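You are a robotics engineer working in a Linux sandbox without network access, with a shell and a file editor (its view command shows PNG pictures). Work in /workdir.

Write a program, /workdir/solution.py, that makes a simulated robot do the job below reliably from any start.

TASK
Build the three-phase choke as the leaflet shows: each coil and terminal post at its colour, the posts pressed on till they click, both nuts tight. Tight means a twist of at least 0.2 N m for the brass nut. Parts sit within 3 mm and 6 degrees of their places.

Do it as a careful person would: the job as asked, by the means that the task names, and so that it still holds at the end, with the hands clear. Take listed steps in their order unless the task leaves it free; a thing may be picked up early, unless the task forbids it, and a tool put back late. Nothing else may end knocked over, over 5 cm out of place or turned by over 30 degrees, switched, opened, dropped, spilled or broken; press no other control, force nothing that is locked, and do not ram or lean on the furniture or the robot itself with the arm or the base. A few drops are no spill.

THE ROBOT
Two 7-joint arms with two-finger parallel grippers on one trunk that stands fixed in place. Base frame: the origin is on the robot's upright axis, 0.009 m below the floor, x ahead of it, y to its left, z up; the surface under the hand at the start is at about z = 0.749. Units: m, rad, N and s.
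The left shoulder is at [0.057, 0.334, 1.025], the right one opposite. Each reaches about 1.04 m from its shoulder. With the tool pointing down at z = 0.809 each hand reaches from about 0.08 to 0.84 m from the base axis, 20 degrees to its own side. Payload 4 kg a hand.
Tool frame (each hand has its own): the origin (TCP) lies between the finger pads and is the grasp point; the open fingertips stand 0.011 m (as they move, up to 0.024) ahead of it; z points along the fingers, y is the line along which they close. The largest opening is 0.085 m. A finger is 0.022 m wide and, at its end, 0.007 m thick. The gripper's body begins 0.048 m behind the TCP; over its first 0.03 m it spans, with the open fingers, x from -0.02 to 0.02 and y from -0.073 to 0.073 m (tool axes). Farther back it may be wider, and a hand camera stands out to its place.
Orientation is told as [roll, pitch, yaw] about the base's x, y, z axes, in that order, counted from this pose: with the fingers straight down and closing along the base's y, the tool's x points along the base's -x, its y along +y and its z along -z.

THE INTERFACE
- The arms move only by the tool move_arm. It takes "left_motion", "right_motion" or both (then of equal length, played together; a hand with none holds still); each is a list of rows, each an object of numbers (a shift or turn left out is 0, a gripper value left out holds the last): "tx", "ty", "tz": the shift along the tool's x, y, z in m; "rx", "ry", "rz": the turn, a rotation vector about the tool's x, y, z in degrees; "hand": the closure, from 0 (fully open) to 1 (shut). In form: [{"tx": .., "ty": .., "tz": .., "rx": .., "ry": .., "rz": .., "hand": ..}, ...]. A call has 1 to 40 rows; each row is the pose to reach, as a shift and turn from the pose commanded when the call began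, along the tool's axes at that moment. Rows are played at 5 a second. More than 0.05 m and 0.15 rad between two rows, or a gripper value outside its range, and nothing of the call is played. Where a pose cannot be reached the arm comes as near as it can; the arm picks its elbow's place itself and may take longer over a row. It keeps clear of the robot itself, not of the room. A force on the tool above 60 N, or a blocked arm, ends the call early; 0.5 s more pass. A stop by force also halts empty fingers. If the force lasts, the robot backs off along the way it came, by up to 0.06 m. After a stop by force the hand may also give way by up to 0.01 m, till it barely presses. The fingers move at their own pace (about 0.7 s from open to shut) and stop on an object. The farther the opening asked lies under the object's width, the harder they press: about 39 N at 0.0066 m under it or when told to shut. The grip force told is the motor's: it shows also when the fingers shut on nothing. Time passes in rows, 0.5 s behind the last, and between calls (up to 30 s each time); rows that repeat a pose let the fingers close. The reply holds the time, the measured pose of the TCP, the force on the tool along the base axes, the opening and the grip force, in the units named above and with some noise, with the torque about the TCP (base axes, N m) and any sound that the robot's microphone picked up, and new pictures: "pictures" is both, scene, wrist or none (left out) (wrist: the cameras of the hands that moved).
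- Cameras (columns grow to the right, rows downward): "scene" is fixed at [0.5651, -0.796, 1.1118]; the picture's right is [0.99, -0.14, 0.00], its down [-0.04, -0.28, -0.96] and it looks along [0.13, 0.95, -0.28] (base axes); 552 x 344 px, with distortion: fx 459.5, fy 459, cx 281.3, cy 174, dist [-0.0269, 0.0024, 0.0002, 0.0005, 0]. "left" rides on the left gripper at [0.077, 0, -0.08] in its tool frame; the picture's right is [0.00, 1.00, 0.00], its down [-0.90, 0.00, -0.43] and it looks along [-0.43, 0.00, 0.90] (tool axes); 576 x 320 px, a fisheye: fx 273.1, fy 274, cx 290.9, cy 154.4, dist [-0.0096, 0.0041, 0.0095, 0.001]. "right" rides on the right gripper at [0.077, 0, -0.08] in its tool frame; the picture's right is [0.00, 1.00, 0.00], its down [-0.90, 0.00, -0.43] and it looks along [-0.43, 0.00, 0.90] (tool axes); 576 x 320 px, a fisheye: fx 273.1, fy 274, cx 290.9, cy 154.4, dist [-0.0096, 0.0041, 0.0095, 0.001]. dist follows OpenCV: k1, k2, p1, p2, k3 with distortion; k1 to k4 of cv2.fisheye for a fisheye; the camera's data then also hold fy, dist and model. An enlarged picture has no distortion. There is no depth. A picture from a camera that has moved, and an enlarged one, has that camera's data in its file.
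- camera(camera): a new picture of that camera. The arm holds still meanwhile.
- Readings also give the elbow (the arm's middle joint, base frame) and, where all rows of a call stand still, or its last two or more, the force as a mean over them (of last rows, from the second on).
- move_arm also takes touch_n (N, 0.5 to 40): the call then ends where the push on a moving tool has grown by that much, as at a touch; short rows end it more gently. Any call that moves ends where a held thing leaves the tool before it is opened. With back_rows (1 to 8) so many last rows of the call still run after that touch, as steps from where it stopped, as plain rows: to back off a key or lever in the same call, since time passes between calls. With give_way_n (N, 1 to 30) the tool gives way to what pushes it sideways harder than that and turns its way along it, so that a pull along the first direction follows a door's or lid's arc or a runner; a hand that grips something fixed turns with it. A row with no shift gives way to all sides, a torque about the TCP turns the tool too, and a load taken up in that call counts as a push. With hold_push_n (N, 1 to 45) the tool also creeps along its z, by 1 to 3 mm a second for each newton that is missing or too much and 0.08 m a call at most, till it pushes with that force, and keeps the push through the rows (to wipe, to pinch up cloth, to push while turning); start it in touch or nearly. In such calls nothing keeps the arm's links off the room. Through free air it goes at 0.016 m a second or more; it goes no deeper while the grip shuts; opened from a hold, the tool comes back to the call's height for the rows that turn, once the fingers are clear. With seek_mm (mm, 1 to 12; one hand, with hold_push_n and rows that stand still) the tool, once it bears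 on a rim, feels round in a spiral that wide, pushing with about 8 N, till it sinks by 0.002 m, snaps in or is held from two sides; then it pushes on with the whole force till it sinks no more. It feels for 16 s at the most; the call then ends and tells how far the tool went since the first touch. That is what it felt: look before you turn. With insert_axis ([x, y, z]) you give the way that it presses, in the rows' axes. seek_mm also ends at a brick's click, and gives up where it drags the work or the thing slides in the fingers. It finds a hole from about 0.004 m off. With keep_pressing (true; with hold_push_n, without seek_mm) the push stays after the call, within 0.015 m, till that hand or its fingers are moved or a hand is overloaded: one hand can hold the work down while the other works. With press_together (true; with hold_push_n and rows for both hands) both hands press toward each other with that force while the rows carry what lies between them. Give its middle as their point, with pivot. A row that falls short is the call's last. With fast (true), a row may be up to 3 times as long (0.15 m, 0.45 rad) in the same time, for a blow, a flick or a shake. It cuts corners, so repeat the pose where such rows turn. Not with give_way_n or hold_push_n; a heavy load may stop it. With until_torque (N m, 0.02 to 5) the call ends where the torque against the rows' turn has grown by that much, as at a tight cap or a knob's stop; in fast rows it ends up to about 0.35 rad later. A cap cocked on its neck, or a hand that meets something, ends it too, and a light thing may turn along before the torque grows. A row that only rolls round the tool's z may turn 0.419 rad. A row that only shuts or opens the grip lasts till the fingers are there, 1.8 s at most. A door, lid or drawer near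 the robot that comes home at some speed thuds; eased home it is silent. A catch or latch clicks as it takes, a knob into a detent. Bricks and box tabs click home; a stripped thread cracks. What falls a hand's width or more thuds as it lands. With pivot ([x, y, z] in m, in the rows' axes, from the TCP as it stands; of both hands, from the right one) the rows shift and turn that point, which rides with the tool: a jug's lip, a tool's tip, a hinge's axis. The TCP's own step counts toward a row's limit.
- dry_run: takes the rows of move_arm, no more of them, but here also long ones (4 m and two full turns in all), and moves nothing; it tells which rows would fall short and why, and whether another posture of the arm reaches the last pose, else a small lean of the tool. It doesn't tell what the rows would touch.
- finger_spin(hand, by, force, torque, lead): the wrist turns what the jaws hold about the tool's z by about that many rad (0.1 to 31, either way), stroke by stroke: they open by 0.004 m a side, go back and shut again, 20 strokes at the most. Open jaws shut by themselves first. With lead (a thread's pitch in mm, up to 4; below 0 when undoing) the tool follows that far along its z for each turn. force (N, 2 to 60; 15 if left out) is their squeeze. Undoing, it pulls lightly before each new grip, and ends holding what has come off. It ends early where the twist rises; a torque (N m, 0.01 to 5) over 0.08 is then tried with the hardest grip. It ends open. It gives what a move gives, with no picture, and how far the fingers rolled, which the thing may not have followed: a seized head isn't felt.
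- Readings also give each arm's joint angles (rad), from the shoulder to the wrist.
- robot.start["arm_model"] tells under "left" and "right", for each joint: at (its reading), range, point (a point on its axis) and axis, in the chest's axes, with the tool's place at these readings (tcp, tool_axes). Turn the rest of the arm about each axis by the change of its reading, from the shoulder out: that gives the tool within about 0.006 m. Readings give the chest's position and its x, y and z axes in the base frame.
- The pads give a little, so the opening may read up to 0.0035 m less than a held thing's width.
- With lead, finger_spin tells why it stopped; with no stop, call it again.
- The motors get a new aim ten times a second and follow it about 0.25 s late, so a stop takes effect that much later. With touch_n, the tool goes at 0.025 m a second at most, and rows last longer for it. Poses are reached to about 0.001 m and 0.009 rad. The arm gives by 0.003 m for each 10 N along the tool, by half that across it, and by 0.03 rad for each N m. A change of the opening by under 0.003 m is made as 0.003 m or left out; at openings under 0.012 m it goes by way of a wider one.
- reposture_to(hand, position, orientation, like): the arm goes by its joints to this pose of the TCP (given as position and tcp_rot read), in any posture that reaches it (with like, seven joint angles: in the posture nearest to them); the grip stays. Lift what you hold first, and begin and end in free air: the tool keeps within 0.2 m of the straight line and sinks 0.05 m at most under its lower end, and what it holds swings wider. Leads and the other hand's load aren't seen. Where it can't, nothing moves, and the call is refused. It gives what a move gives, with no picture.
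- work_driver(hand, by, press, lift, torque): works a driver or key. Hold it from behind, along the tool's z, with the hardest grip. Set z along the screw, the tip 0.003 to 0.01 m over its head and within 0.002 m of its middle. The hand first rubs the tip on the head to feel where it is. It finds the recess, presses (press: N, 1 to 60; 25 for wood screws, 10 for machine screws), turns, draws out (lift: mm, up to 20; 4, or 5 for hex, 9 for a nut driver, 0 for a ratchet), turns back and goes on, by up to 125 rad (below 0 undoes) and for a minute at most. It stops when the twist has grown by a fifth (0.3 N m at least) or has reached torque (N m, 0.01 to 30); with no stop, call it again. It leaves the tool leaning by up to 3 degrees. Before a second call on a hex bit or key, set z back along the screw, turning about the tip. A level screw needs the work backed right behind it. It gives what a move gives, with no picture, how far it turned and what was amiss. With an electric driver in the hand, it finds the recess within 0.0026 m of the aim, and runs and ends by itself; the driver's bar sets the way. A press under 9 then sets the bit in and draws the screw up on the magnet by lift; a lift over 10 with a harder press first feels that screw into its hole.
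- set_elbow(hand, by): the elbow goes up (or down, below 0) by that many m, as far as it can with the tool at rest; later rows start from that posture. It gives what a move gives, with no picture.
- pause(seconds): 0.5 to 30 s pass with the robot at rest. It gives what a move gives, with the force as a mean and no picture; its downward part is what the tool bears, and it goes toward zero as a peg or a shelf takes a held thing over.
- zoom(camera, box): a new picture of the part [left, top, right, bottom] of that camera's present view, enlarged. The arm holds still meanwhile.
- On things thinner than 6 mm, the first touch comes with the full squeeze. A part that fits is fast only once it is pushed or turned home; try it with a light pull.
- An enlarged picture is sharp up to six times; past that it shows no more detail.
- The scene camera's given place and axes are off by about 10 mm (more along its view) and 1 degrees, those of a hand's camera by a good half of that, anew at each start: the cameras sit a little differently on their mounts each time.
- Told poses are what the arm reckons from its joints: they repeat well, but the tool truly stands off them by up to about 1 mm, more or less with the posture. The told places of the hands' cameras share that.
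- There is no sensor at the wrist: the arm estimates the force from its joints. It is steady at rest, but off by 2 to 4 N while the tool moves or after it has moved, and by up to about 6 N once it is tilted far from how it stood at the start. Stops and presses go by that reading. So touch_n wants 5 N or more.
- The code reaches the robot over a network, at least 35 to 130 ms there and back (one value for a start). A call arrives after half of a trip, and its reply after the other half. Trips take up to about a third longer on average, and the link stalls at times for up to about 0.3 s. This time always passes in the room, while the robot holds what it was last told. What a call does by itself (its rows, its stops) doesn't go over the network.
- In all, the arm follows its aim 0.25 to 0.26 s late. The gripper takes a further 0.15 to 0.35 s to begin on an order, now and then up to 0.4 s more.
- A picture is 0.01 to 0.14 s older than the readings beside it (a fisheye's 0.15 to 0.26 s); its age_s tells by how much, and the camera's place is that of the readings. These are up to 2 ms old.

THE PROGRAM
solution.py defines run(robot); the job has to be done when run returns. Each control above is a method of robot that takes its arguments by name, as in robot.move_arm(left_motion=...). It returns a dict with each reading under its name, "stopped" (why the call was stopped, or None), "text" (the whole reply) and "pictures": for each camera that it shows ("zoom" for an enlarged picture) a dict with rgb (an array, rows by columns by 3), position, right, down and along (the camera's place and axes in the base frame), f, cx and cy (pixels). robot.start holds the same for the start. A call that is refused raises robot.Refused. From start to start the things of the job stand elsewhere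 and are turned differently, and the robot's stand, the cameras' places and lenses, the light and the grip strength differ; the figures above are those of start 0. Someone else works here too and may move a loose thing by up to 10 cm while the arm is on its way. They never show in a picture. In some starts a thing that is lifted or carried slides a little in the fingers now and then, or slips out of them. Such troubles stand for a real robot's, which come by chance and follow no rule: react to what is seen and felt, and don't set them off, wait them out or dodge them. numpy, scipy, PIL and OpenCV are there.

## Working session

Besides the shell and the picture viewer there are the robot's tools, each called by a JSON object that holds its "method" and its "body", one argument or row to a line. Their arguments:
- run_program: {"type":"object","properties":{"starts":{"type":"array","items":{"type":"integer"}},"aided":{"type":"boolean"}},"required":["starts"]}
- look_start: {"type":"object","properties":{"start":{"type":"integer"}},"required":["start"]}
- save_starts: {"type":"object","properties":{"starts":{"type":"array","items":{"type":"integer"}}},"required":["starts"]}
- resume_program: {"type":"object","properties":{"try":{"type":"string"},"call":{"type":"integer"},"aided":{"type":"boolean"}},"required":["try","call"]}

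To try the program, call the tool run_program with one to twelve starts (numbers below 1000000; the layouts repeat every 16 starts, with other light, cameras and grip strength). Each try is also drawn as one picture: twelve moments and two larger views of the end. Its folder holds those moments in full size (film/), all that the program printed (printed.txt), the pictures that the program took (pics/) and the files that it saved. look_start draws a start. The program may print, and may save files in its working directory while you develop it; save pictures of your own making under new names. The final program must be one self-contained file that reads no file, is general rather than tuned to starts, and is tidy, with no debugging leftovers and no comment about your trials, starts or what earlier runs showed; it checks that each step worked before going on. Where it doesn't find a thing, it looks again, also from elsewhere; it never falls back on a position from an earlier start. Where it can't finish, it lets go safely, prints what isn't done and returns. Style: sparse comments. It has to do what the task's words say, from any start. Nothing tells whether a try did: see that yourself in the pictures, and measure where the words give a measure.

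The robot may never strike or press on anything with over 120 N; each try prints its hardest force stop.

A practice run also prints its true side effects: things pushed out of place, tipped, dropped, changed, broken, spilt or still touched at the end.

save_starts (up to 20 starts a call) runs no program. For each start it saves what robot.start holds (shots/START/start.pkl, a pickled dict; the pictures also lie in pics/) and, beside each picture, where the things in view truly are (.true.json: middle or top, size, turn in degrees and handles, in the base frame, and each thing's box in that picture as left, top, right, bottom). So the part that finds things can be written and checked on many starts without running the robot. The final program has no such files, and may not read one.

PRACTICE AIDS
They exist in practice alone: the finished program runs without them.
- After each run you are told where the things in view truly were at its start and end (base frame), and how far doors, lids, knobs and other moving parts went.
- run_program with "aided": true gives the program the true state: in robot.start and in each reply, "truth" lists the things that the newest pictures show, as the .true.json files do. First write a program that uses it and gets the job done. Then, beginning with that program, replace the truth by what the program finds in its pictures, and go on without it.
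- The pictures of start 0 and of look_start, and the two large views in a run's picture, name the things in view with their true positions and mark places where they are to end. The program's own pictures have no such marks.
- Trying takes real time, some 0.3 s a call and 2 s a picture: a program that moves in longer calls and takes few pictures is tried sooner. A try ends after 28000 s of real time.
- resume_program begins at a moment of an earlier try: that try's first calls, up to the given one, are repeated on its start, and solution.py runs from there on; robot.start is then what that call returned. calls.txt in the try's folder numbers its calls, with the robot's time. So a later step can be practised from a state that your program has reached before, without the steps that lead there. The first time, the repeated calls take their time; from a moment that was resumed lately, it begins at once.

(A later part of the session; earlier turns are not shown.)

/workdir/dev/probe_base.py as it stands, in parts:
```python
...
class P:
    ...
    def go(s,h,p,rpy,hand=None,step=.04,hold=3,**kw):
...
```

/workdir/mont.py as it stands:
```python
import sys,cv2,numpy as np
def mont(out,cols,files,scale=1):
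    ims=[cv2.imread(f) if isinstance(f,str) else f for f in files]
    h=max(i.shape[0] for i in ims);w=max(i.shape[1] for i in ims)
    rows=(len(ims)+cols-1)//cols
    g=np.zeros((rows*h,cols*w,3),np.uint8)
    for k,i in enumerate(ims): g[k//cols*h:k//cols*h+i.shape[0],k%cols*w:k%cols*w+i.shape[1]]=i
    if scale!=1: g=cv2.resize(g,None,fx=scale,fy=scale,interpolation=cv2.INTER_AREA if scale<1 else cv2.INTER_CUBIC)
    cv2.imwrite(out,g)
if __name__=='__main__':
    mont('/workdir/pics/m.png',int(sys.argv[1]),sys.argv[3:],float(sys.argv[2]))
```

View /workdir/pics/m.png

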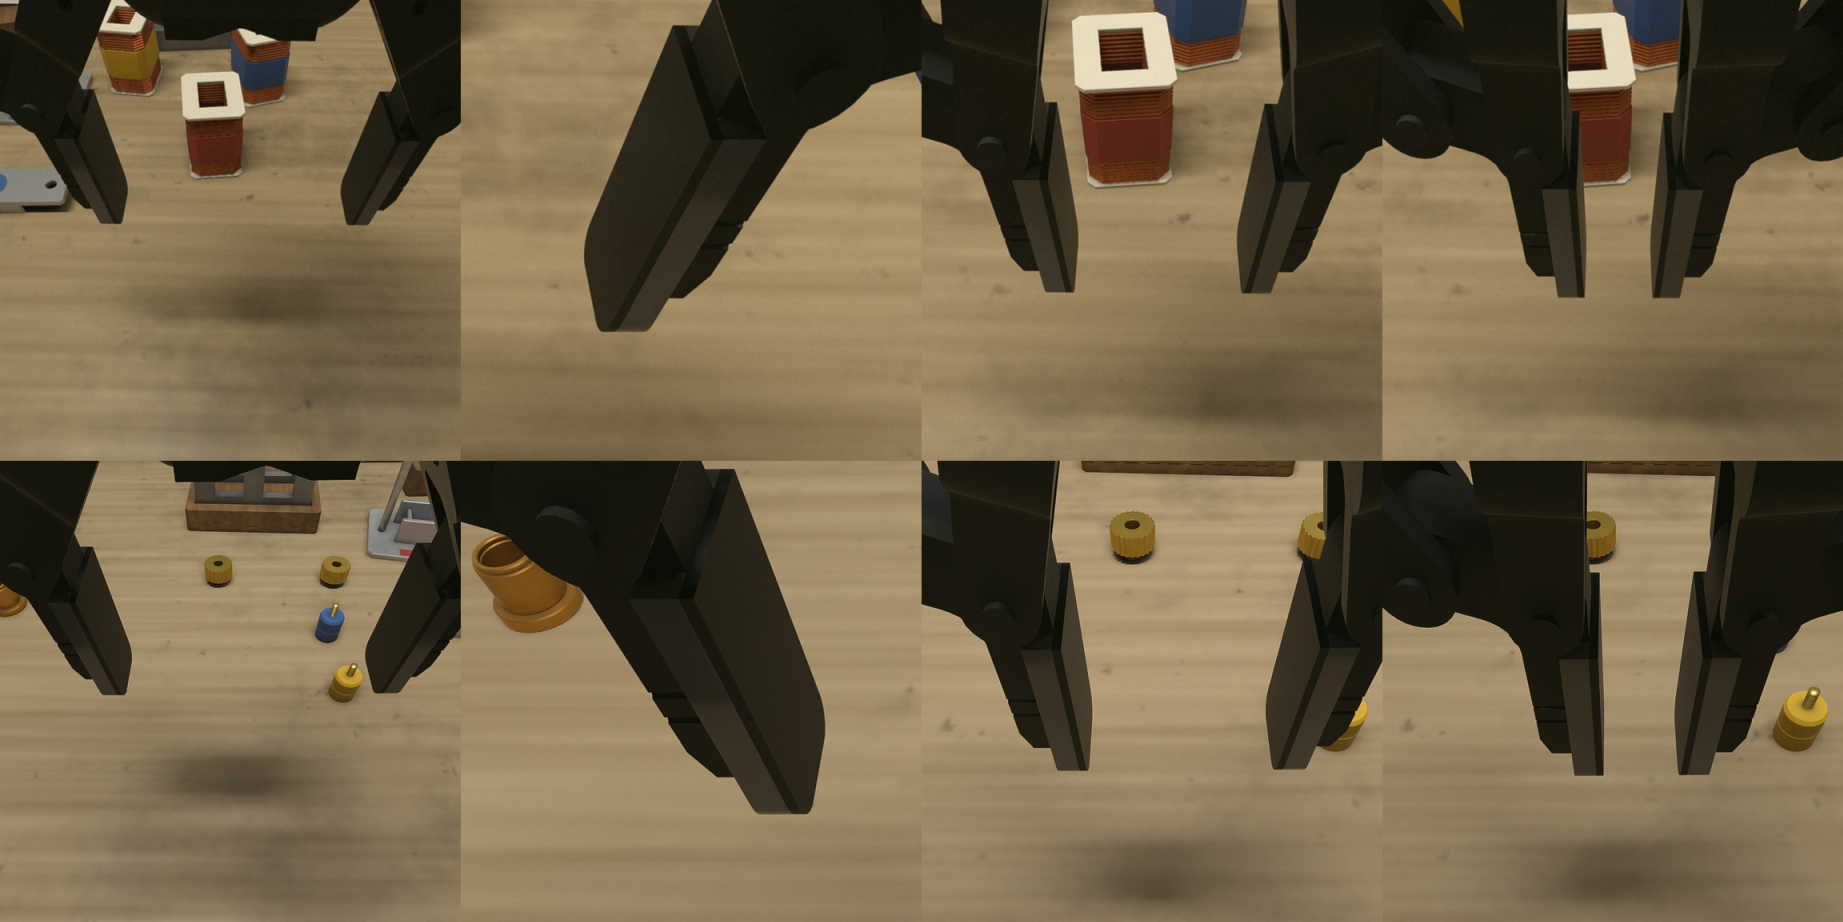

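```bash
cd /workdir && cat dev/probe_base.py > solution.py; cat >> solution.py <<'EOF'
def run(robot):
    import sys
    sys.stdout=open('log.txt','w')
    p=P(robot)
    def show(tag,r,h='left'):
        p.last=r
        print(tag,r['clock'],r[h+'_position'],r[h+'_tcp_rot'],r[h+'_joint angles'],r[h+'_force'],r['stopped'],[(k,v) for k,v in r.items() if not k.startswith(('left_','right_','chest','text','clock','stopped','pictures','truth','left joints'))] or '')
    r=robot.reposture_to(hand='left',position=[.45,.25,1.0],orientation=[0,0,0],like=[0,.4,-.3,1.5,.2,1.3,2.6]); show('rep',r)
    r=robot.dry_run(left_motion=[{'tx':-.5},{'rz':-90}]); print(r)
    r=robot.dry_run(left_motion=[{'tx':-.05}]); print(r)
    p.go('left',[.42,.33,.85],[0,0,0],hand=1)
    for i in range(3): show('still',robot.move_arm(left_motion=[{}]))
    for i in range(10): show('x.3',robot.move_arm(left_motion=[{'tx':-.0003}]))
    for i in range(8): show('y.3',robot.move_arm(left_motion=[{'ty':.0003}]))
    for i in range(6): show('z2',robot.move_arm(left_motion=[{'tz':.002}]))
    for i in range(4): show('back-forth',robot.move_arm(left_motion=[{'tz':-.01},{'tz':0}]))
    show('pause',robot.pause(seconds=1))
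    p.go('left',[.42,.33,.78],[0,0,0],hand=1)
    show('touch',robot.move_arm(left_motion=[{'tz':.002*k} for k in range(1,20)],touch_n=6))
    show('still',robot.move_arm(left_motion=[{},{}]))
    show('up',robot.move_arm(left_motion=[{'tz':-.006}]*3))
    show('push',robot.move_arm(left_motion=[{}]*10,hold_push_n=10))
    show('still',robot.move_arm(left_motion=[{},{}]))
    show('up',robot.move_arm(left_motion=[{'tz':-.006}]*3))
    show('seek',robot.move_arm(left_motion=[{}]*5,hold_push_n=10,seek_mm=3))
    show('still',robot.move_arm(left_motion=[{},{}]))
    show('up',robot.move_arm(left_motion=[{'tz':-.006}]*3))
    sys.stdout.flush()
EOF
```

```text
(no output)
```

{"method": "run_program", "body": {
  "starts": [9]
}}

```text
start 9: the program ran to its end; ended at 79 s after 46 calls; force stops 0; side effects: none; picture: runs/006_start9/film.png
truly, at the start (base frame, m): choke foot middle [0.63, 0.016, 0.801], turned -102.0 degrees; lamination pack middle [0.674, 0.234, 0.784], turned -94.0 degrees; lamination pack middle [0.718, 0.231, 0.784], turned -94.0 degrees; lamination pack middle [0.762, 0.228, 0.784], turned -94.0 degrees; red coil middle [0.549, -0.248, 0.766], turned -97.0 degrees; yellow coil middle [0.5, -0.136, 0.766], turned -115.0 degrees; blue coil middle [0.607, -0.163, 0.766], turned -84.0 degrees; yoke pack middle [0.705, -0.236, 0.748], turned -91.0 degrees; clamp bar middle [0.516, 0.013, 0.748], turned -90.0 degrees; insulating sleeve middle [0.743, 0.034, 0.793], turned -89.0 degrees; insulating sleeve middle [0.744, -0.018, 0.793], turned -89.0 degrees; red terminal post middle [0.436, 0.047, 0.753], turned -105.0 degrees; yellow terminal post middle [0.44, 0.171, 0.753], turned -103.0 degrees; blue terminal post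 middle [0.502, 0.175, 0.753], turned -95.0 degrees; brass nut middle [0.574, 0.16, 0.746], turned -102.0 degrees; brass nut middle [0.577, 0.269, 0.746], turned -105.0 degrees
truly, at the end (base frame, m): choke foot middle [0.63, 0.016, 0.801], turned -102.0 degrees; lamination pack middle [0.674, 0.234, 0.784], turned -94.0 degrees; lamination pack middle [0.718, 0.231, 0.784], turned -94.0 degrees; lamination pack middle [0.762, 0.228, 0.784], turned -94.0 degrees; red coil middle [0.549, -0.248, 0.766], turned -97.0 degrees; yellow coil middle [0.5, -0.136, 0.766], turned -115.0 degrees; blue coil middle [0.607, -0.163, 0.766], turned -84.0 degrees; yoke pack middle [0.705, -0.236, 0.748], turned -91.0 degrees; clamp bar middle [0.516, 0.013, 0.748], turned -90.0 degrees; insulating sleeve middle [0.743, 0.034, 0.793], turned -89.0 degrees; insulating sleeve middle [0.744, -0.018, 0.793], turned -89.0 degrees; red terminal post middle [0.436, 0.047, 0.753], turned -105.0 degrees; yellow terminal post middle [0.44, 0.171, 0.753], turned -103.0 degrees; blue terminal post middle [0.502, 0.175, 0.753], turned -95.0 degrees; brass nut middle [0.574, 0.16, 0.746], turned -102.0 degrees; brass nut middle [0.577, 0.269, 0.746], turned -105.0 degrees
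```

```bash
cd /workdir && cat runs/006_start9/log.txt | cut -c1-600
```

```text
rep 16.7 [0.4499, 0.2501, 1.0] [-0.004, 0.0, -0.002] [-0.239, 0.314, -0.578, 1.693, 0.18, 1.187, 2.759] [0.9, 0.6, 0.8] None 
{'stopped': None, 'text': 'left hand would fall short: row 1, 2 (row 1: joint 4 at its end (1 is at the shoulder); short by 0.216 m and 0.0 rad; another posture of the arm reaches the last pose)', 'left hand would fall short': 'row 1, 2 (row 1: joint 4 at its end (1 is at the shoulder); short by 0.216 m and 0.0 rad; another posture of the arm reaches the last pose)', 'pictures': {}}
{'stopped': None, 'text': 'every row is in reach', 'every row is in reach': '', 'pictures': {}}
go left [0.42 0.33 0.85] wd 0.384 [0.4191, 0.3304, 0.8503] [0.005, 0.0, -0.002] 0.0 [1.0, 0.7, 2.5] None []
still 20.1 [0.4192, 0.3303, 0.8503] [0.005, 0.0, -0.002] [-0.354, 0.464, -0.475, 2.066, 0.339, 0.686, 2.8] [0.9, 0.8, 2.5] None 
still 20.9 [0.4192, 0.3303, 0.8503] [0.005, 0.0, -0.002] [-0.354, 0.464, -0.475, 2.066, 0.339, 0.686, 2.8] [0.9, 0.7, 2.5] None 
still 21.8 [0.4192, 0.3303, 0.8503] [0.005, 0.0, -0.002] [-0.354, 0.464, -0.475, 2.066, 0.339, 0.686, 2.8] [1.0, 0.7, 2.5] None 
x.3 22.6 [0.4207, 0.3305, 0.8504] [0.005, 0.0, -0.002] [-0.356, 0.468, -0.475, 2.061, 0.34, 0.688, 2.801] [0.6, 0.9, 1.5] None 
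x.3 23.4 [0.4206, 0.3304, 0.8504] [0.005, 0.0, -0.002] [-0.356, 0.466, -0.475, 2.061, 0.34, 0.688, 2.801] [0.5, 1.0, 1.7] None 
x.3 24.3 [0.4206, 0.3304, 0.8504] [0.005, 0.0, -0.002] [-0.356, 0.466, -0.475, 2.061, 0.34, 0.688, 2.801] [0.5, 0.9, 1.7] None 
x.3 25.1 [0.4206, 0.3304, 0.8504] [0.005, 0.0, -0.002] [-0.356, 0.466, -0.475, 2.061, 0.34, 0.688, 2.801] [0.5, 1.0, 1.6] None 
x.3 26.0 [0.4217, 0.33, 0.8505] [0.005, 0.0, -0.002] [-0.353, 0.468, -0.475, 2.058, 0.34, 0.689, 2.8] [-0.1, 1.3, 1.3] None 
x.3 26.8 [0.4215, 0.33, 0.8504] [0.005, 0.0, -0.002] [-0.353, 0.468, -0.475, 2.059, 0.34, 0.689, 2.8] [0.0, 1.3, 1.3] None 
x.3 27.6 [0.422, 0.3309, 0.8505] [0.005, 0.0, -0.002] [-0.356, 0.469, -0.475, 2.056, 0.34, 0.689, 2.803] [-0.2, 0.5, 0.9] None 
x.3 28.5 [0.4219, 0.3308, 0.8504] [0.005, 0.0, -0.002] [-0.356, 0.469, -0.475, 2.058, 0.34, 0.689, 2.801] [-0.1, 0.6, 0.9] None 
x.3 29.3 [0.4231, 0.3304, 0.8506] [0.005, 0.0, -0.002] [-0.354, 0.471, -0.475, 2.054, 0.34, 0.691, 2.801] [-0.3, 0.7, 0.5] None 
x.3 30.1 [0.423, 0.3304, 0.8505] [0.005, 0.0, -0.002] [-0.354, 0.471, -0.475, 2.054, 0.34, 0.691, 2.801] [-0.3, 0.8, 0.6] None 
y.3 31.0 [0.423, 0.3304, 0.8505] [0.005, 0.0, -0.002] [-0.354, 0.471, -0.475, 2.054, 0.34, 0.691, 2.801] [-0.3, 0.8, 0.6] None 
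y.3 31.8 [0.423, 0.3304, 0.8505] [0.005, 0.0, -0.002] [-0.354, 0.471, -0.475, 2.054, 0.34, 0.691, 2.801] [-0.4, 0.8, 0.6] None 
y.3 32.6 [0.4231, 0.3312, 0.8505] [0.005, 0.0, -0.002] [-0.356, 0.471, -0.475, 2.053, 0.34, 0.691, 2.803] [-0.2, 0.2, 0.7] None 
y.3 33.5 [0.4226, 0.3317, 0.8502] [0.005, 0.0, -0.002] [-0.358, 0.469, -0.475, 2.056, 0.34, 0.689, 2.805] [0.6, 0.2, 1.4] None 
y.3 34.3 [0.4227, 0.3317, 0.8503] [0.005, 0.0, -0.002] [-0.358, 0.469, -0.475, 2.056, 0.34, 0.691, 2.805] [0.5, 0.4, 1.3] None 
y.3 35.1 [0.4231, 0.3326, 0.8503] [0.005, 0.0, -0.002] [-0.36, 0.471, -0.475, 2.054, 0.34, 0.691, 2.806] [0.0, 0.4, 1.5] None 
y.3 36.0 [0.423, 0.3325, 0.8503] [0.005, 0.0, -0.002] [-0.36, 0.471, -0.475, 2.054, 0.34, 0.691, 2.806] [-0.1, 0.5, 1.5] None 
y.3 36.8 [0.4231, 0.3326, 0.8503] [0.005, 0.0, -0.002] [-0.36, 0.471, -0.475, 2.054, 0.34, 0.691, 2.806] [0.0, 0.4, 1.5] None 
z2 37.7 [0.4231, 0.3325, 0.8481] [0.005, 0.0, -0.002] [-0.358, 0.476, -0.471, 2.056, 0.344, 0.686, 2.803] [0.0, 1.1, 2.5] None 
z2 38.5 [0.4225, 0.3327, 0.8459] [0.005, 0.0, -0.002] [-0.356, 0.48, -0.469, 2.059, 0.349, 0.679, 2.8] [0.7, 0.9, 1.6] None 
z2 39.4 [0.4228, 0.3325, 0.8441] [0.005, 0.0, -0.002] [-0.353, 0.483, -0.466, 2.063, 0.353, 0.672, 2.796] [1.2, 0.8, 1.4] None 
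z2 40.2 [0.4228, 0.3326, 0.8419] [0.005, 0.0, -0.002] [-0.351, 0.489, -0.464, 2.063, 0.358, 0.665, 2.793] [1.0, 1.5, 1.8] None 
z2 41.0 [0.4229, 0.3324, 0.8407] [0.005, 0.0, -0.002] [-0.349, 0.49, -0.463, 2.065, 0.36, 0.661, 2.791] [1.2, 0.7, 2.0] None 
z2 41.9 [0.4232, 0.3325, 0.8382] [0.005, 0.0, -0.002] [-0.346, 0.497, -0.459, 2.066, 0.363, 0.654, 2.787] [1.0, 0.9, 2.1] None 
back-forth 42.9 [0.4225, 0.3329, 0.838] [0.005, 0.0, -0.002] [-0.349, 0.497, -0.461, 2.07, 0.367, 0.653, 2.786] [1.6, 0.1, 2.4] None 
back-forth 43.9 [0.4226, 0.3318, 0.8382] [0.005, 0.0, -0.002] [-0.347, 0.497, -0.463, 2.068, 0.367, 0.654, 2.782] [0.4, 0.9, 2.0] None 
back-forth 45.0 [0.423, 0.3323, 0.8385] [0.005, 0.0, -0.002] [-0.351, 0.497, -0.466, 2.066, 0.368, 0.656, 2.782] [1.4, 1.2, 2.5] None 
back-forth 46.0 [0.423, 0.3323, 0.8385] [0.005, 0.0, -0.002] [-0.337, 0.494, -0.445, 2.068, 0.353, 0.653, 2.796] [0.5, 0.8, 1.7] None 
pause 47.6 [0.423, 0.3323, 0.8386] [0.005, 0.0, -0.002] [-0.337, 0.494, -0.447, 2.068, 0.353, 0.653, 2.796] [0.3, 0.7, 1.8] None 
go left [0.42 0.33 0.78] wd 0.366 [0.42, 0.3302, 0.7801] [0.0, 0.002, 0.005] 0.0 [1.4, 0.9, 2.3] None []
touch 52.3 [0.4197, 0.3306, 0.7616] [0.0, 0.002, 0.005] [-0.232, 0.661, -0.314, 2.136, 0.492, 0.414, 2.66] [0.3, 1.2, 2.7] stopped in row 12 (left hand): the force on the tool changed by as much as was asked; the commanded pose now lies on the row's line, as far along as the tool got 
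still 53.4 [0.4198, 0.3307, 0.7616] [0.0, 0.002, 0.005] [-0.232, 0.661, -0.314, 2.136, 0.492, 0.414, 2.66] [0.6, 1.3, 2.0] None 
up 54.6 [0.4197, 0.3303, 0.7681] [0.0, 0.002, 0.005] [-0.243, 0.646, -0.33, 2.135, 0.483, 0.433, 2.667] [1.4, 0.5, 0.6] None 
push 57.2 [0.4196, 0.3309, 0.7617] [0.002, 0.0, 0.005] [-0.234, 0.661, -0.316, 2.138, 0.497, 0.414, 2.656] [0.1, 0.6, 8.2] None 
still 58.3 [0.4196, 0.3309, 0.7617] [0.002, 0.0, 0.005] [-0.234, 0.661, -0.316, 2.138, 0.497, 0.412, 2.656] [-0.1, 0.6, 8.5] None 
up 59.5 [0.4201, 0.3302, 0.7655] [0.0, 0.002, 0.005] [-0.241, 0.653, -0.326, 2.135, 0.492, 0.426, 2.66] [0.5, 0.6, 1.2] None 
seek 76.9 [0.417, 0.3302, 0.7618] [-0.007, -0.008, 0.003] [-0.262, 0.661, -0.346, 2.155, 0.545, 0.398, 2.616] [3.9, -4.7, 11.9] None [('the left tool went since the first touch', [-0.0031, -0.0003, 0.0001])]
still 78.0 [0.417, 0.3302, 0.7618] [-0.007, -0.007, 0.003] [-0.262, 0.661, -0.346, 2.154, 0.545, 0.4, 2.618] [3.8, -4.4, 11.6] None 
up 79.2 [0.4133, 0.3328, 0.764] [-0.002, -0.002, 0.003] [-0.267, 0.654, -0.349, 2.159, 0.543, 0.41, 2.618] [1.7, 0.0, 0.1] None 
```

```bash
cd /workdir
python3 -c "
import pickle,numpy as np
from scipy.spatial.transform import Rotation as Rot
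R0=np.diag([-1.,1,-1])
for s in (2,7,9):
  L=pickle.load(open(f'runs/005_start{s}/log.pkl','rb'))
  for hh in('left','right'):
    Ms=[];ts=[]
    for n,h,p,l,t in L:
        if h!=hh: continue
        R=Rot.from_euler('xyz',l[h+'_tcp_rot']).as_matrix()@R0
        C=np.c_[p['right'],p['down'],p['along']]
        Ms.append(R.T@C); ts.append(R.T@(p['position']-l[h+'_position']))
    print(s,hh,np.round(np.mean(Ms,0),4).tolist(),np.round(np.std(Ms,0).max(),4),np.round(np.mean(ts,0),5),np.round(np.std(ts,0),5))
for n,h,p,l,t in L[5:12]: print(n,p['position'],p['along'],p['right'],p['f'],p['cx'],p['cy'])
"
cat > dev/geo.py <<'EOF'
import cv2
import numpy as np
from scipy.spatial.transform import Rotation

MM = 0.001
UP = np.array([0.0, 0.0, 1.0])


# ---------------------------------------------------------------- poses

def pose(shift=(0, 0, 0), turn=None):
    out = np.eye(4)
    out[:3, 3] = shift
    if turn is not None:
        turn = np.asarray(turn, float)
        out[:3, :3] = turn if turn.ndim == 2 else Rotation.from_rotvec(turn).as_matrix()
    return out


def flat(x, y, z, yaw=0.0):
    return pose((x, y, z), (0, 0, yaw))


def inverse(frame):
    return pose(-frame[:3, :3].T @ frame[:3, 3], frame[:3, :3].T)


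def place(frame, points):
    return np.asarray(points, float) @ frame[:3, :3].T + frame[:3, 3]


def shifted(frame, shift):
    return pose(frame[:3, 3] + shift, frame[:3, :3])


def turn_of(frame):
    return Rotation.from_matrix(frame[:3, :3]).as_rotvec()


def yaw_of(frame):
    return float(np.arctan2(frame[1, 0], frame[0, 0]))


def tilt_of(frame):
    return float(np.arccos(np.clip(frame[2, 2], -1, 1)))


def wrap(angle, period=2 * np.pi):
    return (angle + period / 2) % period - period / 2


def length(vector):
    return float(np.linalg.norm(vector))


def unit(vectors):
    return vectors / np.maximum(np.linalg.norm(vectors, axis=-1, keepdims=True), 1e-12)


# ---------------------------------------------------------------- shapes

class Shape:
    """Edges to match in pictures and convex solids that hide them. Built in mm."""

    def __init__(self, step=2.0):
        self.step = step
        self.points, self.tangents = np.zeros((0, 3)), np.zeros((0, 3))
        self.radii, self.trust = np.zeros(0), np.zeros(0)
        self.boxes, self.drums = [], []

    def add(self, points, tangents, trust, radius=0.0):
        count = len(points)
        self.points = np.vstack([self.points, points * MM])
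        self.tangents = np.vstack([self.tangents, np.broadcast_to(tangents, (count, 3))])
        self.radii = np.r_[self.radii, np.full(count, radius * MM)]
        self.trust = np.r_[self.trust, np.full(count, trust)]

    def line(self, a, b, trust=1.0, radius=0.0):
        a, b = np.array(a, float), np.array(b, float)
        count = max(1, round(length(b - a) / self.step))
        share = (np.arange(count)[:, None] + 0.5) / count
        self.add(a + share * (b - a), unit(b - a), trust, radius)

    def ring(self, x, z, radius, trust=1.0):
        count = max(12, round(2 * np.pi * radius / self.step))
        angle = np.arange(count) * 2 * np.pi / count
        cos, sin = np.cos(angle), np.sin(angle)
        self.add(np.c_[x + radius * cos, radius * sin, np.full(count, z)], np.c_[-sin, cos, 0 * cos], trust)

    def frame(self, x, y, z, half_x, half_y, corner=0.0, trust=1.0):
        for side in (-1, 1):
            self.line((x - half_x + corner, y + side * half_y, z), (x + half_x - corner, y + side * half_y, z), trust)
            self.line((x + side * half_x, y - half_y + corner, z), (x + side * half_x, y + half_y - corner, z), trust)

    def box(self, x, y, low, high, half_x, half_y):
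        self.boxes.append(np.array([[x - half_x, y - half_y, low], [x + half_x, y + half_y, high]]) * MM)

    def plate(self, low, high, half_x, half_y, corner):
        self.box(0, 0, low, high, half_x, half_y - corner)
        self.box(0, 0, low, high, half_x - corner, half_y)

    def drum(self, x, low, high, radius, trust=1.0):
        self.drums.append(np.array([x, low, high, radius]) * MM)
        if trust:
            for side in (-1, 1):
                self.line((x, 0, low), (x, 0, high), trust, side * radius)

    def edge_points(self, eye):
        """The samples, with those on a drum's axis moved out to its outline as seen from the eye."""
        points = self.points.copy()
        limb = self.radii != 0
        way = eye[:2] - points[limb, :2]
        radius = self.radii[limb, None]
        sine = np.minimum(np.abs(radius) / np.maximum(np.linalg.norm(way, axis=1, keepdims=True), 1e-9), 1)
        way = unit(way)
        points[limb, :2] += np.abs(radius) * sine * way + radius * np.sqrt(1 - sine ** 2) * way[:, ::-1] * (-1, 1)
        return points

    def hides(self, eye, points, grow=-0.08 * MM):
        rays = points - eye
        rays = np.where(np.abs(rays) < 1e-9, 1e-9, rays)
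        hidden = np.zeros(len(points), bool)
        for low, high in self.boxes:
            a, b = (low - grow - eye) / rays, (high + grow - eye) / rays
            enter, leave = np.minimum(a, b).max(1), np.maximum(a, b).min(1)
            hidden |= np.maximum(enter, 0) < np.minimum(leave, 1)
        for x, low, high, radius in self.drums:
            start = eye[:2] - (x, 0)
            square = (rays[:, :2] ** 2).sum(1)
            middle = -(rays[:, :2] @ start) / square
            half = middle ** 2 - (start @ start - (radius + grow) ** 2) / square
            root = np.sqrt(np.maximum(half, 0))
            a, b = (low - grow - eye[2]) / rays[:, 2], (high + grow - eye[2]) / rays[:, 2]
            enter = np.maximum(np.maximum(middle - root, np.minimum(a, b)), 0)
            leave = np.minimum(np.minimum(middle + root, np.maximum(a, b)), 1)
            hidden |= (half > 0) & (enter < leave)
        return hidden
EOF
cat > dev/meas.py <<'EOF'
# offline: fit part dimensions and mounts together
import sys,pickle; sys.path.insert(0,'/workdir/dev'); sys.path.insert(0,'/workdir')
from geo import *
from scipy.optimize import least_squares
np.set_printoptions(precision=3,suppress=True,linewidth=170)
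class Fixed(Shape):
    "same sample counts whatever the dimensions"
    counts={}
    def __init__(s,key,step=2): super().__init__(step); s.key=key; s.i=0
    def n(s,c):
        s.i+=1; return Fixed.counts.setdefault((s.key,s.i),c)
    def line(s,a,b,trust=1.,radius=0.):
        a,b=np.array(a,float),np.array(b,float); c=s.n(max(1,round(length(b-a)/s.step)))
        s.add(a+(np.arange(c)[:,None]+.5)/c*(b-a),unit(b-a),trust,radius)
    def ring(s,x,z,r,trust=1.):
        c=s.n(max(12,round(2*np.pi*r/s.step))); a=np.arange(c)*2*np.pi/c
        s.add(np.c_[x+r*np.cos(a),r*np.sin(a),np.full(c,z)],np.c_[-np.sin(a),np.cos(a),0*a],trust)
A=0.44600
MOUNT=pose((.077,0,-.08),np.array([[0,-np.cos(A),-np.sin(A)],[1,0,0],[0,-np.sin(A),np.cos(A)]]))
def told(p):
    u,_,v=np.linalg.svd(np.c_[p['right'],p['down'],p['along']]); return pose(p['position'],u@v)
def proj(p,Q): return Q[:,:2]/Q[:,2:]*p['f']+(p['cx'],p['cy'])
def match(p,shape,T,win,extra=None,thr=3):
    "T: object in camera"
    if 'img' not in p: p['img']=cv2.GaussianBlur(p['rgb'].astype(np.float32),(0,0),1.0)
    eye=inverse(T)[:3,3]; P=shape.edge_points(eye); ok=~shape.hides(eye,P)
    Q=place(T,P); u=proj(p,Q); t=unit(proj(p,place(T,P+1e-4*shape.tangents))-u); n=t[:,::-1]*(-1,1)
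    ok&=(u>win+2).all(1)&(u<574-win).all(1)
    if extra: ok&=~extra(Q)
    i=np.nonzero(ok)[0]
    if len(i)==0: return i,u[i],n[i],u[i]
    s=np.arange(-win-1,win+1.01,.5)
    g=u[i,None,None]+n[i,None,None]*s[None,:,None,None]+t[i,None,None]*np.array([-2,0,2])[None,None,:,None]
    g=g.reshape(len(i),-1,2).astype(np.float32)
    pr=cv2.remap(p['img'],g[...,0],g[...,1],cv2.INTER_LINEAR).reshape(len(i),len(s),3,3).mean(2)
    d=np.linalg.norm(pr[:,2:]-pr[:,:-2],axis=2); s=s[1:-1]
    pk=(d[:,1:-1]>=d[:,:-2])&(d[:,1:-1]>d[:,2:])&(d[:,1:-1]>thr)
    sc=pk*np.sqrt(d[:,1:-1])*np.exp(-(s[1:-1]/win)**2)
    k=sc.argmax(1)+1; r=np.arange(len(i)); good=sc.max(1)>0
    a,b,c=d[r,k-1],d[r,k],d[r,k+1]; off=s[k]+.25*(a-c)/np.minimum(a-2*b+c,-1e-6)
    return i[good],(u[i]+n[i]*off[:,None])[good],n[i][good],u[i]
def solve(x,free,obs,build,wins,verbose=True):
    "x dict name->array; obs list of (pic, shape key, fn(x)->T)"
    keys=list(free); sizes=[np.size(x[k]) for k in keys]
    def unpack(v):
        y=dict(x); o=0
        for k,n in zip(keys,sizes): y[k]=v[o] if np.ndim(x[k])==0 else v[o:o+n]; o+=n
        return y
    for win in wins:
        S=build(x); M=[match(p,S[k],f(x),max(2,int(win*p['f']/length(f(x)[:3,3])*1e-3))) for p,k,f in obs]
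        v0=np.concatenate([np.atleast_1d(x[k]) for k in keys]).astype(float)
        dims=any(np.ndim(x[k])==0 for k in keys)
        def res(v):
            y=unpack(v); SS=build(y) if dims else S; out=[]
            for (p,k,f),(i,m,n,_) in zip(obs,M):
                T=f(y); P=SS[k].edge_points(inverse(T)[:3,3])[i]
                out.append(((proj(p,place(T,P))-m)*n).sum(1)*SS[k].trust[i])
            return np.concatenate(out+[(v-v0)*.1])
        r=least_squares(res,v0,loss='cauchy',f_scale=max(.6,win*.8),max_nfev=6,diff_step=None,x_scale=1.)
        x.update(unpack(r.x))
        if verbose: print('win',win,'n',len(r.fun),'med',round(np.median(abs(r.fun)),3))
    return x
def draw(p,shape,T):
    im=cv2.resize(p['rgb'][:,:,::-1],None,fx=1.5,fy=1.5,interpolation=cv2.INTER_CUBIC)
    for u in match(p,shape,T,2)[3]: cv2.circle(im,tuple(int(v) for v in np.round(((u+.5)*1.5-.5)*8)),8,(0,255,0),-1,cv2.LINE_AA,3)
    return im[::-1,::-1].copy()
def P6(v): return pose(v[:3]*MM,v[3:]*MM*10)
EOF
cat > dev/m1.py <<'EOF'
from meas import *
from mont import mont
D=dict(fl=98,fw=42,ft=4,wi=15.7,wo=19,wh=20,el=61,eo=64,eh=16,rx=83,rr=4,rt=126,rtr=2.5,lx=50,ly=35,lw=17,lh=5.5,lz=4.2,bl=98,bw=19,bz=12,bh=5,bhx=83,dx=36,dr=13,dz=12.2,pr=3,pt=21,ptr=2,rc=2.,rcr=3.9)
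D={k:float(v) for k,v in D.items()}
def build(x):
    g=type('o',(),x); f=Fixed('f',3)
    f.frame(0,0,g.ft,g.fl,g.fw,5); f.plate(0,g.ft,g.fl,g.fw,4)
    for s in(-1,1):
        f.box(0,s*(g.wi+g.wo)/2,0,g.wh,70,(g.wo-g.wi)/2); f.box(s*(g.el+g.eo)/2,0,0,g.eh,(g.eo-g.el)/2,15)
        for y in(g.wi,g.wo): f.line((-66,s*y,g.wh),(66,s*y,g.wh),.5)
        f.line((-58,s*g.wi,g.ft),(58,s*g.wi,g.ft),.3)
        for xx in(g.el,g.eo): f.line((s*xx,-12,g.eh),(s*xx,12,g.eh),.5)
        f.drum(s*g.rx,8,98,g.rr); f.drum(s*g.rx,98,g.rt-g.rc-.1,g.rr,0); f.ring(s*g.rx,g.rt,g.rtr,.3)
    for k in(-1,0,1): f.frame(k*g.lx,-g.ly,g.lz,g.lw,g.lh,2)
    f.boxes=[b-[[0,0,0],[0,0,.0005]] for b in f.boxes]
    b=Fixed('b',2); b.frame(0,0,g.bz,g.bl,g.bw,4); b.plate(8,g.bz-.5,g.bl,g.bw,3)
    for s in(-1,1): b.ring(s*g.bhx,g.bz,g.bh)
    for k in(-1,0,1): b.ring(k*g.dx,g.dz,g.dr); b.drum(k*g.dx,12,19,g.pr,.5); b.ring(k*g.dx,g.pt,g.ptr,.3)
    return dict(f=f,b=b)
if __name__=='__main__':
  out={};ims=[]
  for s in(2,7,9):
    L=pickle.load(open(f'/workdir/runs/005_start{s}/log.pkl','rb'))
    tr={t['name']:t for l in L for t in l[4]}
    for h in('right','left'):
        x=dict(D); x['m']=np.zeros(6)
        for k,n in(('F','choke foot'),('B','clamp bar')):
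            t=tr[n]; x[k]=np.r_[np.array(t['centre'][:2])*1e3,t['foot_top_z'][0]*1e3,np.radians(t['yaw'])*100]
        F0=x['F'].copy()
        def fn(p,k):
            C=told(p)
            return lambda x: inverse(C@P6(x['m']))@flat(*(x[k][:3]*MM),x[k][3]/100)
        wide=[(p,k.lower(),fn(p,k)) for n,hh,p,l,t in L if hh==h and n[-2]=='v' for k in 'FB']
        fine=[(p,k.lower(),fn(p,k)) for n,hh,p,l,t in L if hh==h and '_v' in n and n[-2]!='v' for k in ['B' if 'bar' in n else 'F']]
        solve(x,['m'],wide,build,[14,10,8,6,4,3],0); solve(x,['m','F','B'],wide,build,[2,1.5],0)
        solve(x,['m','F','B']+[k for k in D if k not in('ft','bz','rc','rcr')],wide+fine,build,[1.5,1,.7,.5],0)
        print(s,h,'m',x['m'],'dF',x['F']-F0,'zB-zF',round(x['B'][2]-x['F'][2],2)); out[s,h]=x
        if s==7 and h=='right': ims=[draw(p,build(x)[k],f(x)) for p,k,f in fine[:3]+fine[-3:]]
  for k in D: print(k,np.array([x[k] for x in out.values()]))
  pickle.dump(out,open('m1.pkl','wb')); mont('/workdir/pics/m.png',3,ims,.7)
EOF
cd dev && time python3 m1.py
```

```text
2 left [[-0.0008, -0.9027, -0.4303], [1.0, -0.0003, -0.0012], [0.0009, -0.4303, 0.9027]] 0.0011 [ 0.07609  0.00017 -0.0793 ] [1.6e-04 1.2e-04 9.0e-05]
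2 right [[-0.0009, -0.9028, -0.4301], [1.0, -0.0002, -0.0015], [0.0013, -0.4302, 0.9028]] 0.001 [ 7.630e-02  7.000e-05 -8.067e-02] [0.00021 0.00015 0.00019]
7 left [[0.0006, -0.9021, -0.4316], [1.0, 0.0005, 0.0004], [-0.0001, -0.4316, 0.9021]] 0.001 [ 0.07604  0.00012 -0.07935] [0.00013 0.00018 0.00017]
7 right [[0.001, -0.9023, -0.431], [1.0, 0.0009, 0.0004], [0.0, -0.431, 0.9023]] 0.0012 [ 7.614e-02  7.000e-05 -8.063e-02] [0.00013 0.00015 0.00021]
9 left [[-0.002, -0.9025, -0.4307], [1.0, -0.002, -0.0006], [-0.0003, -0.4307, 0.9025]] 0.0006 [ 0.07626  0.00014 -0.07931] [0.00021 0.00022 0.00016]
9 right [[-0.0019, -0.9026, -0.4306], [1.0, -0.0018, -0.0007], [-0.0001, -0.4306, 0.9025]] 0.001 [ 0.07633  0.00012 -0.08061] [0.00015 0.00016 0.00017]
right_v0 [0.4379 0.0152 1.0476] [ 0.4321 -0.0049 -0.9018] [ 0.0026  1.     -0.0042] 654.3 287.5 298.0
right_v0foot0 [0.4379 0.0152 1.0476] [ 0.4322 -0.0049 -0.9018] [ 0.0025  1.     -0.0042] 1764.8 568.4 60.8
right_v0bar0 [0.4379 0.0152 1.0477] [ 0.4323 -0.0048 -0.9017] [ 0.0025  1.     -0.0042] 1650.6 611.5 626.3
right_v0rod0 [0.4379 0.0152 1.0477] [ 0.4323 -0.0049 -0.9017] [ 0.0025  1.     -0.0042] 2148.8 983.6 -470.6
right_v0foot1 [0.4379 0.0152 1.0477] [ 0.4323 -0.0049 -0.9017] [ 0.0026  1.     -0.0042] 1762.3 -7.6 60.7
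right_v0bar1 [0.4379 0.0152 1.0477] [ 0.4323 -0.0049 -0.9017] [ 0.0026  1.     -0.0042] 1655.1 -25.1 626.4
right_v0rod1 [0.4379 0.0152 1.0477] [ 0.4323 -0.0049 -0.9017] [ 0.0026  1.     -0.0042] 2148.8 -427.6 -472.1
2 right m [-3.786 -1.569  5.632  0.405  0.118 -2.087] dF [ 0.144  0.919 -1.795  2.232] zB-zF 0.15
2 left m [-2.957  1.316  3.048 -0.223 -0.378 -0.392] dF [-0.217 -0.868  0.483  0.276] zB-zF -0.26
7 right m [ 2.398 -9.008 -3.8    0.223 -0.709  0.162] dF [-0.813 -0.416  1.309 -0.76 ] zB-zF -0.28
7 left m [-4.748 -0.814 -6.512  0.617 -0.62   0.808] dF [-0.337  0.178  0.304 -0.838] zB-zF -0.07
9 right m [-3.326 -6.309  0.255  0.419 -0.239 -1.071] dF [0.545 0.605 0.682 0.281] zB-zF 0.08
9 left m [ 7.327 -2.721  0.992 -0.223  0.514  1.377] dF [ 0.027 -0.991  1.171 -1.567] zB-zF 0.12
fl [97.845 97.569 96.473 96.463 98.044 97.856]
fw [41.626 41.596 41.101 41.097 41.764 41.692]
ft [4. 4. 4. 4. 4. 4.]
wi [15.882 15.936 15.712 15.798 15.811 17.622]
wo [18.045 17.996 17.683 18.11  18.068 18.282]
wh [21.419 21.222 21.059 20.896 20.72  21.114]
el [61.351 61.337 60.541 60.688 61.406 61.358]
eo [64.444 64.372 63.559 64.234 64.524 64.426]
eh [17.655 17.263 17.624 22.518 17.288 18.004]
rx [82.788 83.431 82.483 81.731 83.698 82.998]
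rr [4.076 3.429 4.546 4.268 4.486 4.209]
rt [125.497 125.881 124.282 124.561 125.896 125.461]
rtr [2.18  2.492 2.497 2.221 2.516 2.027]
lx [50.18  50.026 49.472 49.449 50.259 50.146]
ly [35.052 34.957 34.588 34.59  35.155 35.19 ]
lw [17.117 16.979 16.852 16.85  17.121 17.091]
lh [5.063 4.982 4.973 4.978 5.065 5.093]
lz [4.131 3.969 4.057 4.105 4.115 4.289]
bl [97.797 97.771 96.495 96.445 98.06  97.822]
bw [18.592 18.623 18.348 18.348 18.66  18.592]
bz [12. 12. 12. 12. 12. 12.]
bh [4.341 4.773 4.792 4.601 4.46  4.895]
bhx [84.389 85.17  84.06  83.775 85.139 85.243]
dx [36.093 36.033 35.61  35.552 36.159 36.101]
dr [13.001 12.919 12.805 12.798 13.024 12.996]
dz [12.18  12.091 12.066 12.229 12.238 12.172]
pr [2.999 2.962 2.958 2.968 3.004 2.985]
pt [20.11  19.836 19.843 20.062 20.188 20.099]
ptr [1.966 1.992 1.947 1.95  1.975 1.972]
rc [2. 2. 2. 2. 2. 2.]
rcr [3.9 3.9 3.9 3.9 3.9 3.9]
real	0m29.668s
user	0m44.490s
sys	0m0.242s
```

```bash
cd /workdir/dev && python3 - <<'EOF'
s=open('m1.py').read()
s=s.replace("fl=98,fw=42,ft=4,wi=15.7,wo=19,wh=20,el=61,eo=64,eh=16,rx=83","fl=97.7,fw=41.6,ft=4,wi=15.8,wo=18.8,wh=21.5,el=61.3,eo=64.3,eh=17.5,rx=85").replace("lh=5.5,lz=4.2,bl=98,bw=19,bz=12,bh=5,bhx=83","lh=5,lz=4.1,bl=97.6,bw=18.6,bz=12,bh=4.8,bhx=85").replace("pt=21","pt=20").replace("rtr=2.5","rtr=2.3")
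s=s.replace("print(s,h,'m',x['m'],","print(s,h,'m',x['m'],")
s=s.replace("[1.5,1,.7,.5],0)","[1.5,1.2,1,.7,.6],0); solve(x,['m','F','B'],wide+fine,build,[.5])")
open('m1.py','w').write(s)
EOF
time python3 m1.py
```

```text
win 0.5 n 8544 med 0.185
2 right m [-4.    -1.37   6.208  0.479  0.186 -2.158] dF [ 0.109  0.983 -2.004  2.347] zB-zF 0.39
win 0.5 n 8489 med 0.262
2 left m [-3.724  1.992  1.759 -0.077 -0.136 -0.745] dF [ 0.303 -0.611  0.024  0.657] zB-zF 0.29
win 0.5 n 8334 med 0.193
7 right m [ 2.856 -9.006 -3.92   0.216 -0.846  0.314] dF [-0.734 -0.576  1.313 -0.957] zB-zF -0.32
win 0.5 n 8403 med 0.197
7 left m [-4.915 -1.172 -6.596  0.521 -0.578  0.865] dF [-0.406  0.148  0.445 -0.884] zB-zF -0.31
win 0.5 n 8429 med 0.179
9 right m [-3.696 -6.65   0.167  0.353 -0.119 -1.246] dF [0.56  0.762 0.409 0.498] zB-zF 0.13
win 0.5 n 7927 med 0.248
9 left m [ 7.362 -2.892  1.359 -0.264  0.498  1.521] dF [-0.056 -1.047  1.182 -1.726] zB-zF 0.04
fl [97.68  98.148 96.513 96.48  98.149 97.746]
fw [41.581 41.843 41.118 41.101 41.807 41.659]
ft [4. 4. 4. 4. 4. 4.]
wi [16.2   16.282 15.794 16.012 16.283 15.065]
wo [19.201 19.256 18.824 18.959 19.29  17.885]
wh [24.07  24.122 23.187 23.648 24.089 21.659]
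el [61.258 61.57  60.557 60.565 61.555 61.292]
eo [64.307 64.619 63.583 63.541 64.623 64.359]
eh [18.18  17.809 17.665 17.571 17.965 17.973]
rx [85.046 85.41  84.104 84.057 85.497 85.194]
rr [3.896 3.875 3.842 3.825 3.903 3.893]
rt [124.196 125.957 123.712 123.637 125.961 125.334]
rtr [4.066 2.997 2.961 3.004 3.    2.986]
lx [50.091 50.246 49.493 49.478 50.314 50.087]
ly [35.073 35.236 34.588 34.516 35.204 35.16 ]
lw [17.086 17.055 16.863 16.854 17.136 17.068]
lh [5.052 5.004 4.977 4.977 5.07  5.088]
lz [4.344 4.405 4.036 3.945 4.2   4.275]
bl [97.619 98.144 96.537 96.491 98.144 97.72 ]
bw [18.558 18.701 18.358 18.358 18.673 18.574]
bz [12. 12. 12. 12. 12. 12.]
bh [4.891 4.796 4.797 4.791 4.901 4.894]
bhx [85.075 85.483 84.106 84.073 85.526 85.156]
dx [36.026 36.162 35.624 35.575 36.199 36.063]
dr [12.978 12.968 12.813 12.806 13.039 12.984]
dz [12.156 12.149 12.103 12.224 12.165 12.176]
pr [2.992 2.973 2.956 2.967 3.014 2.981]
pt [20.084 19.969 19.886 20.041 20.1   20.092]
ptr [1.962 1.998 1.948 1.952 1.977 1.97 ]
rc [2. 2. 2. 2. 2. 2.]
rcr [3.9 3.9 3.9 3.9 3.9 3.9]
real	0m38.780s
user	0m58.276s
sys	0m0.263s
```

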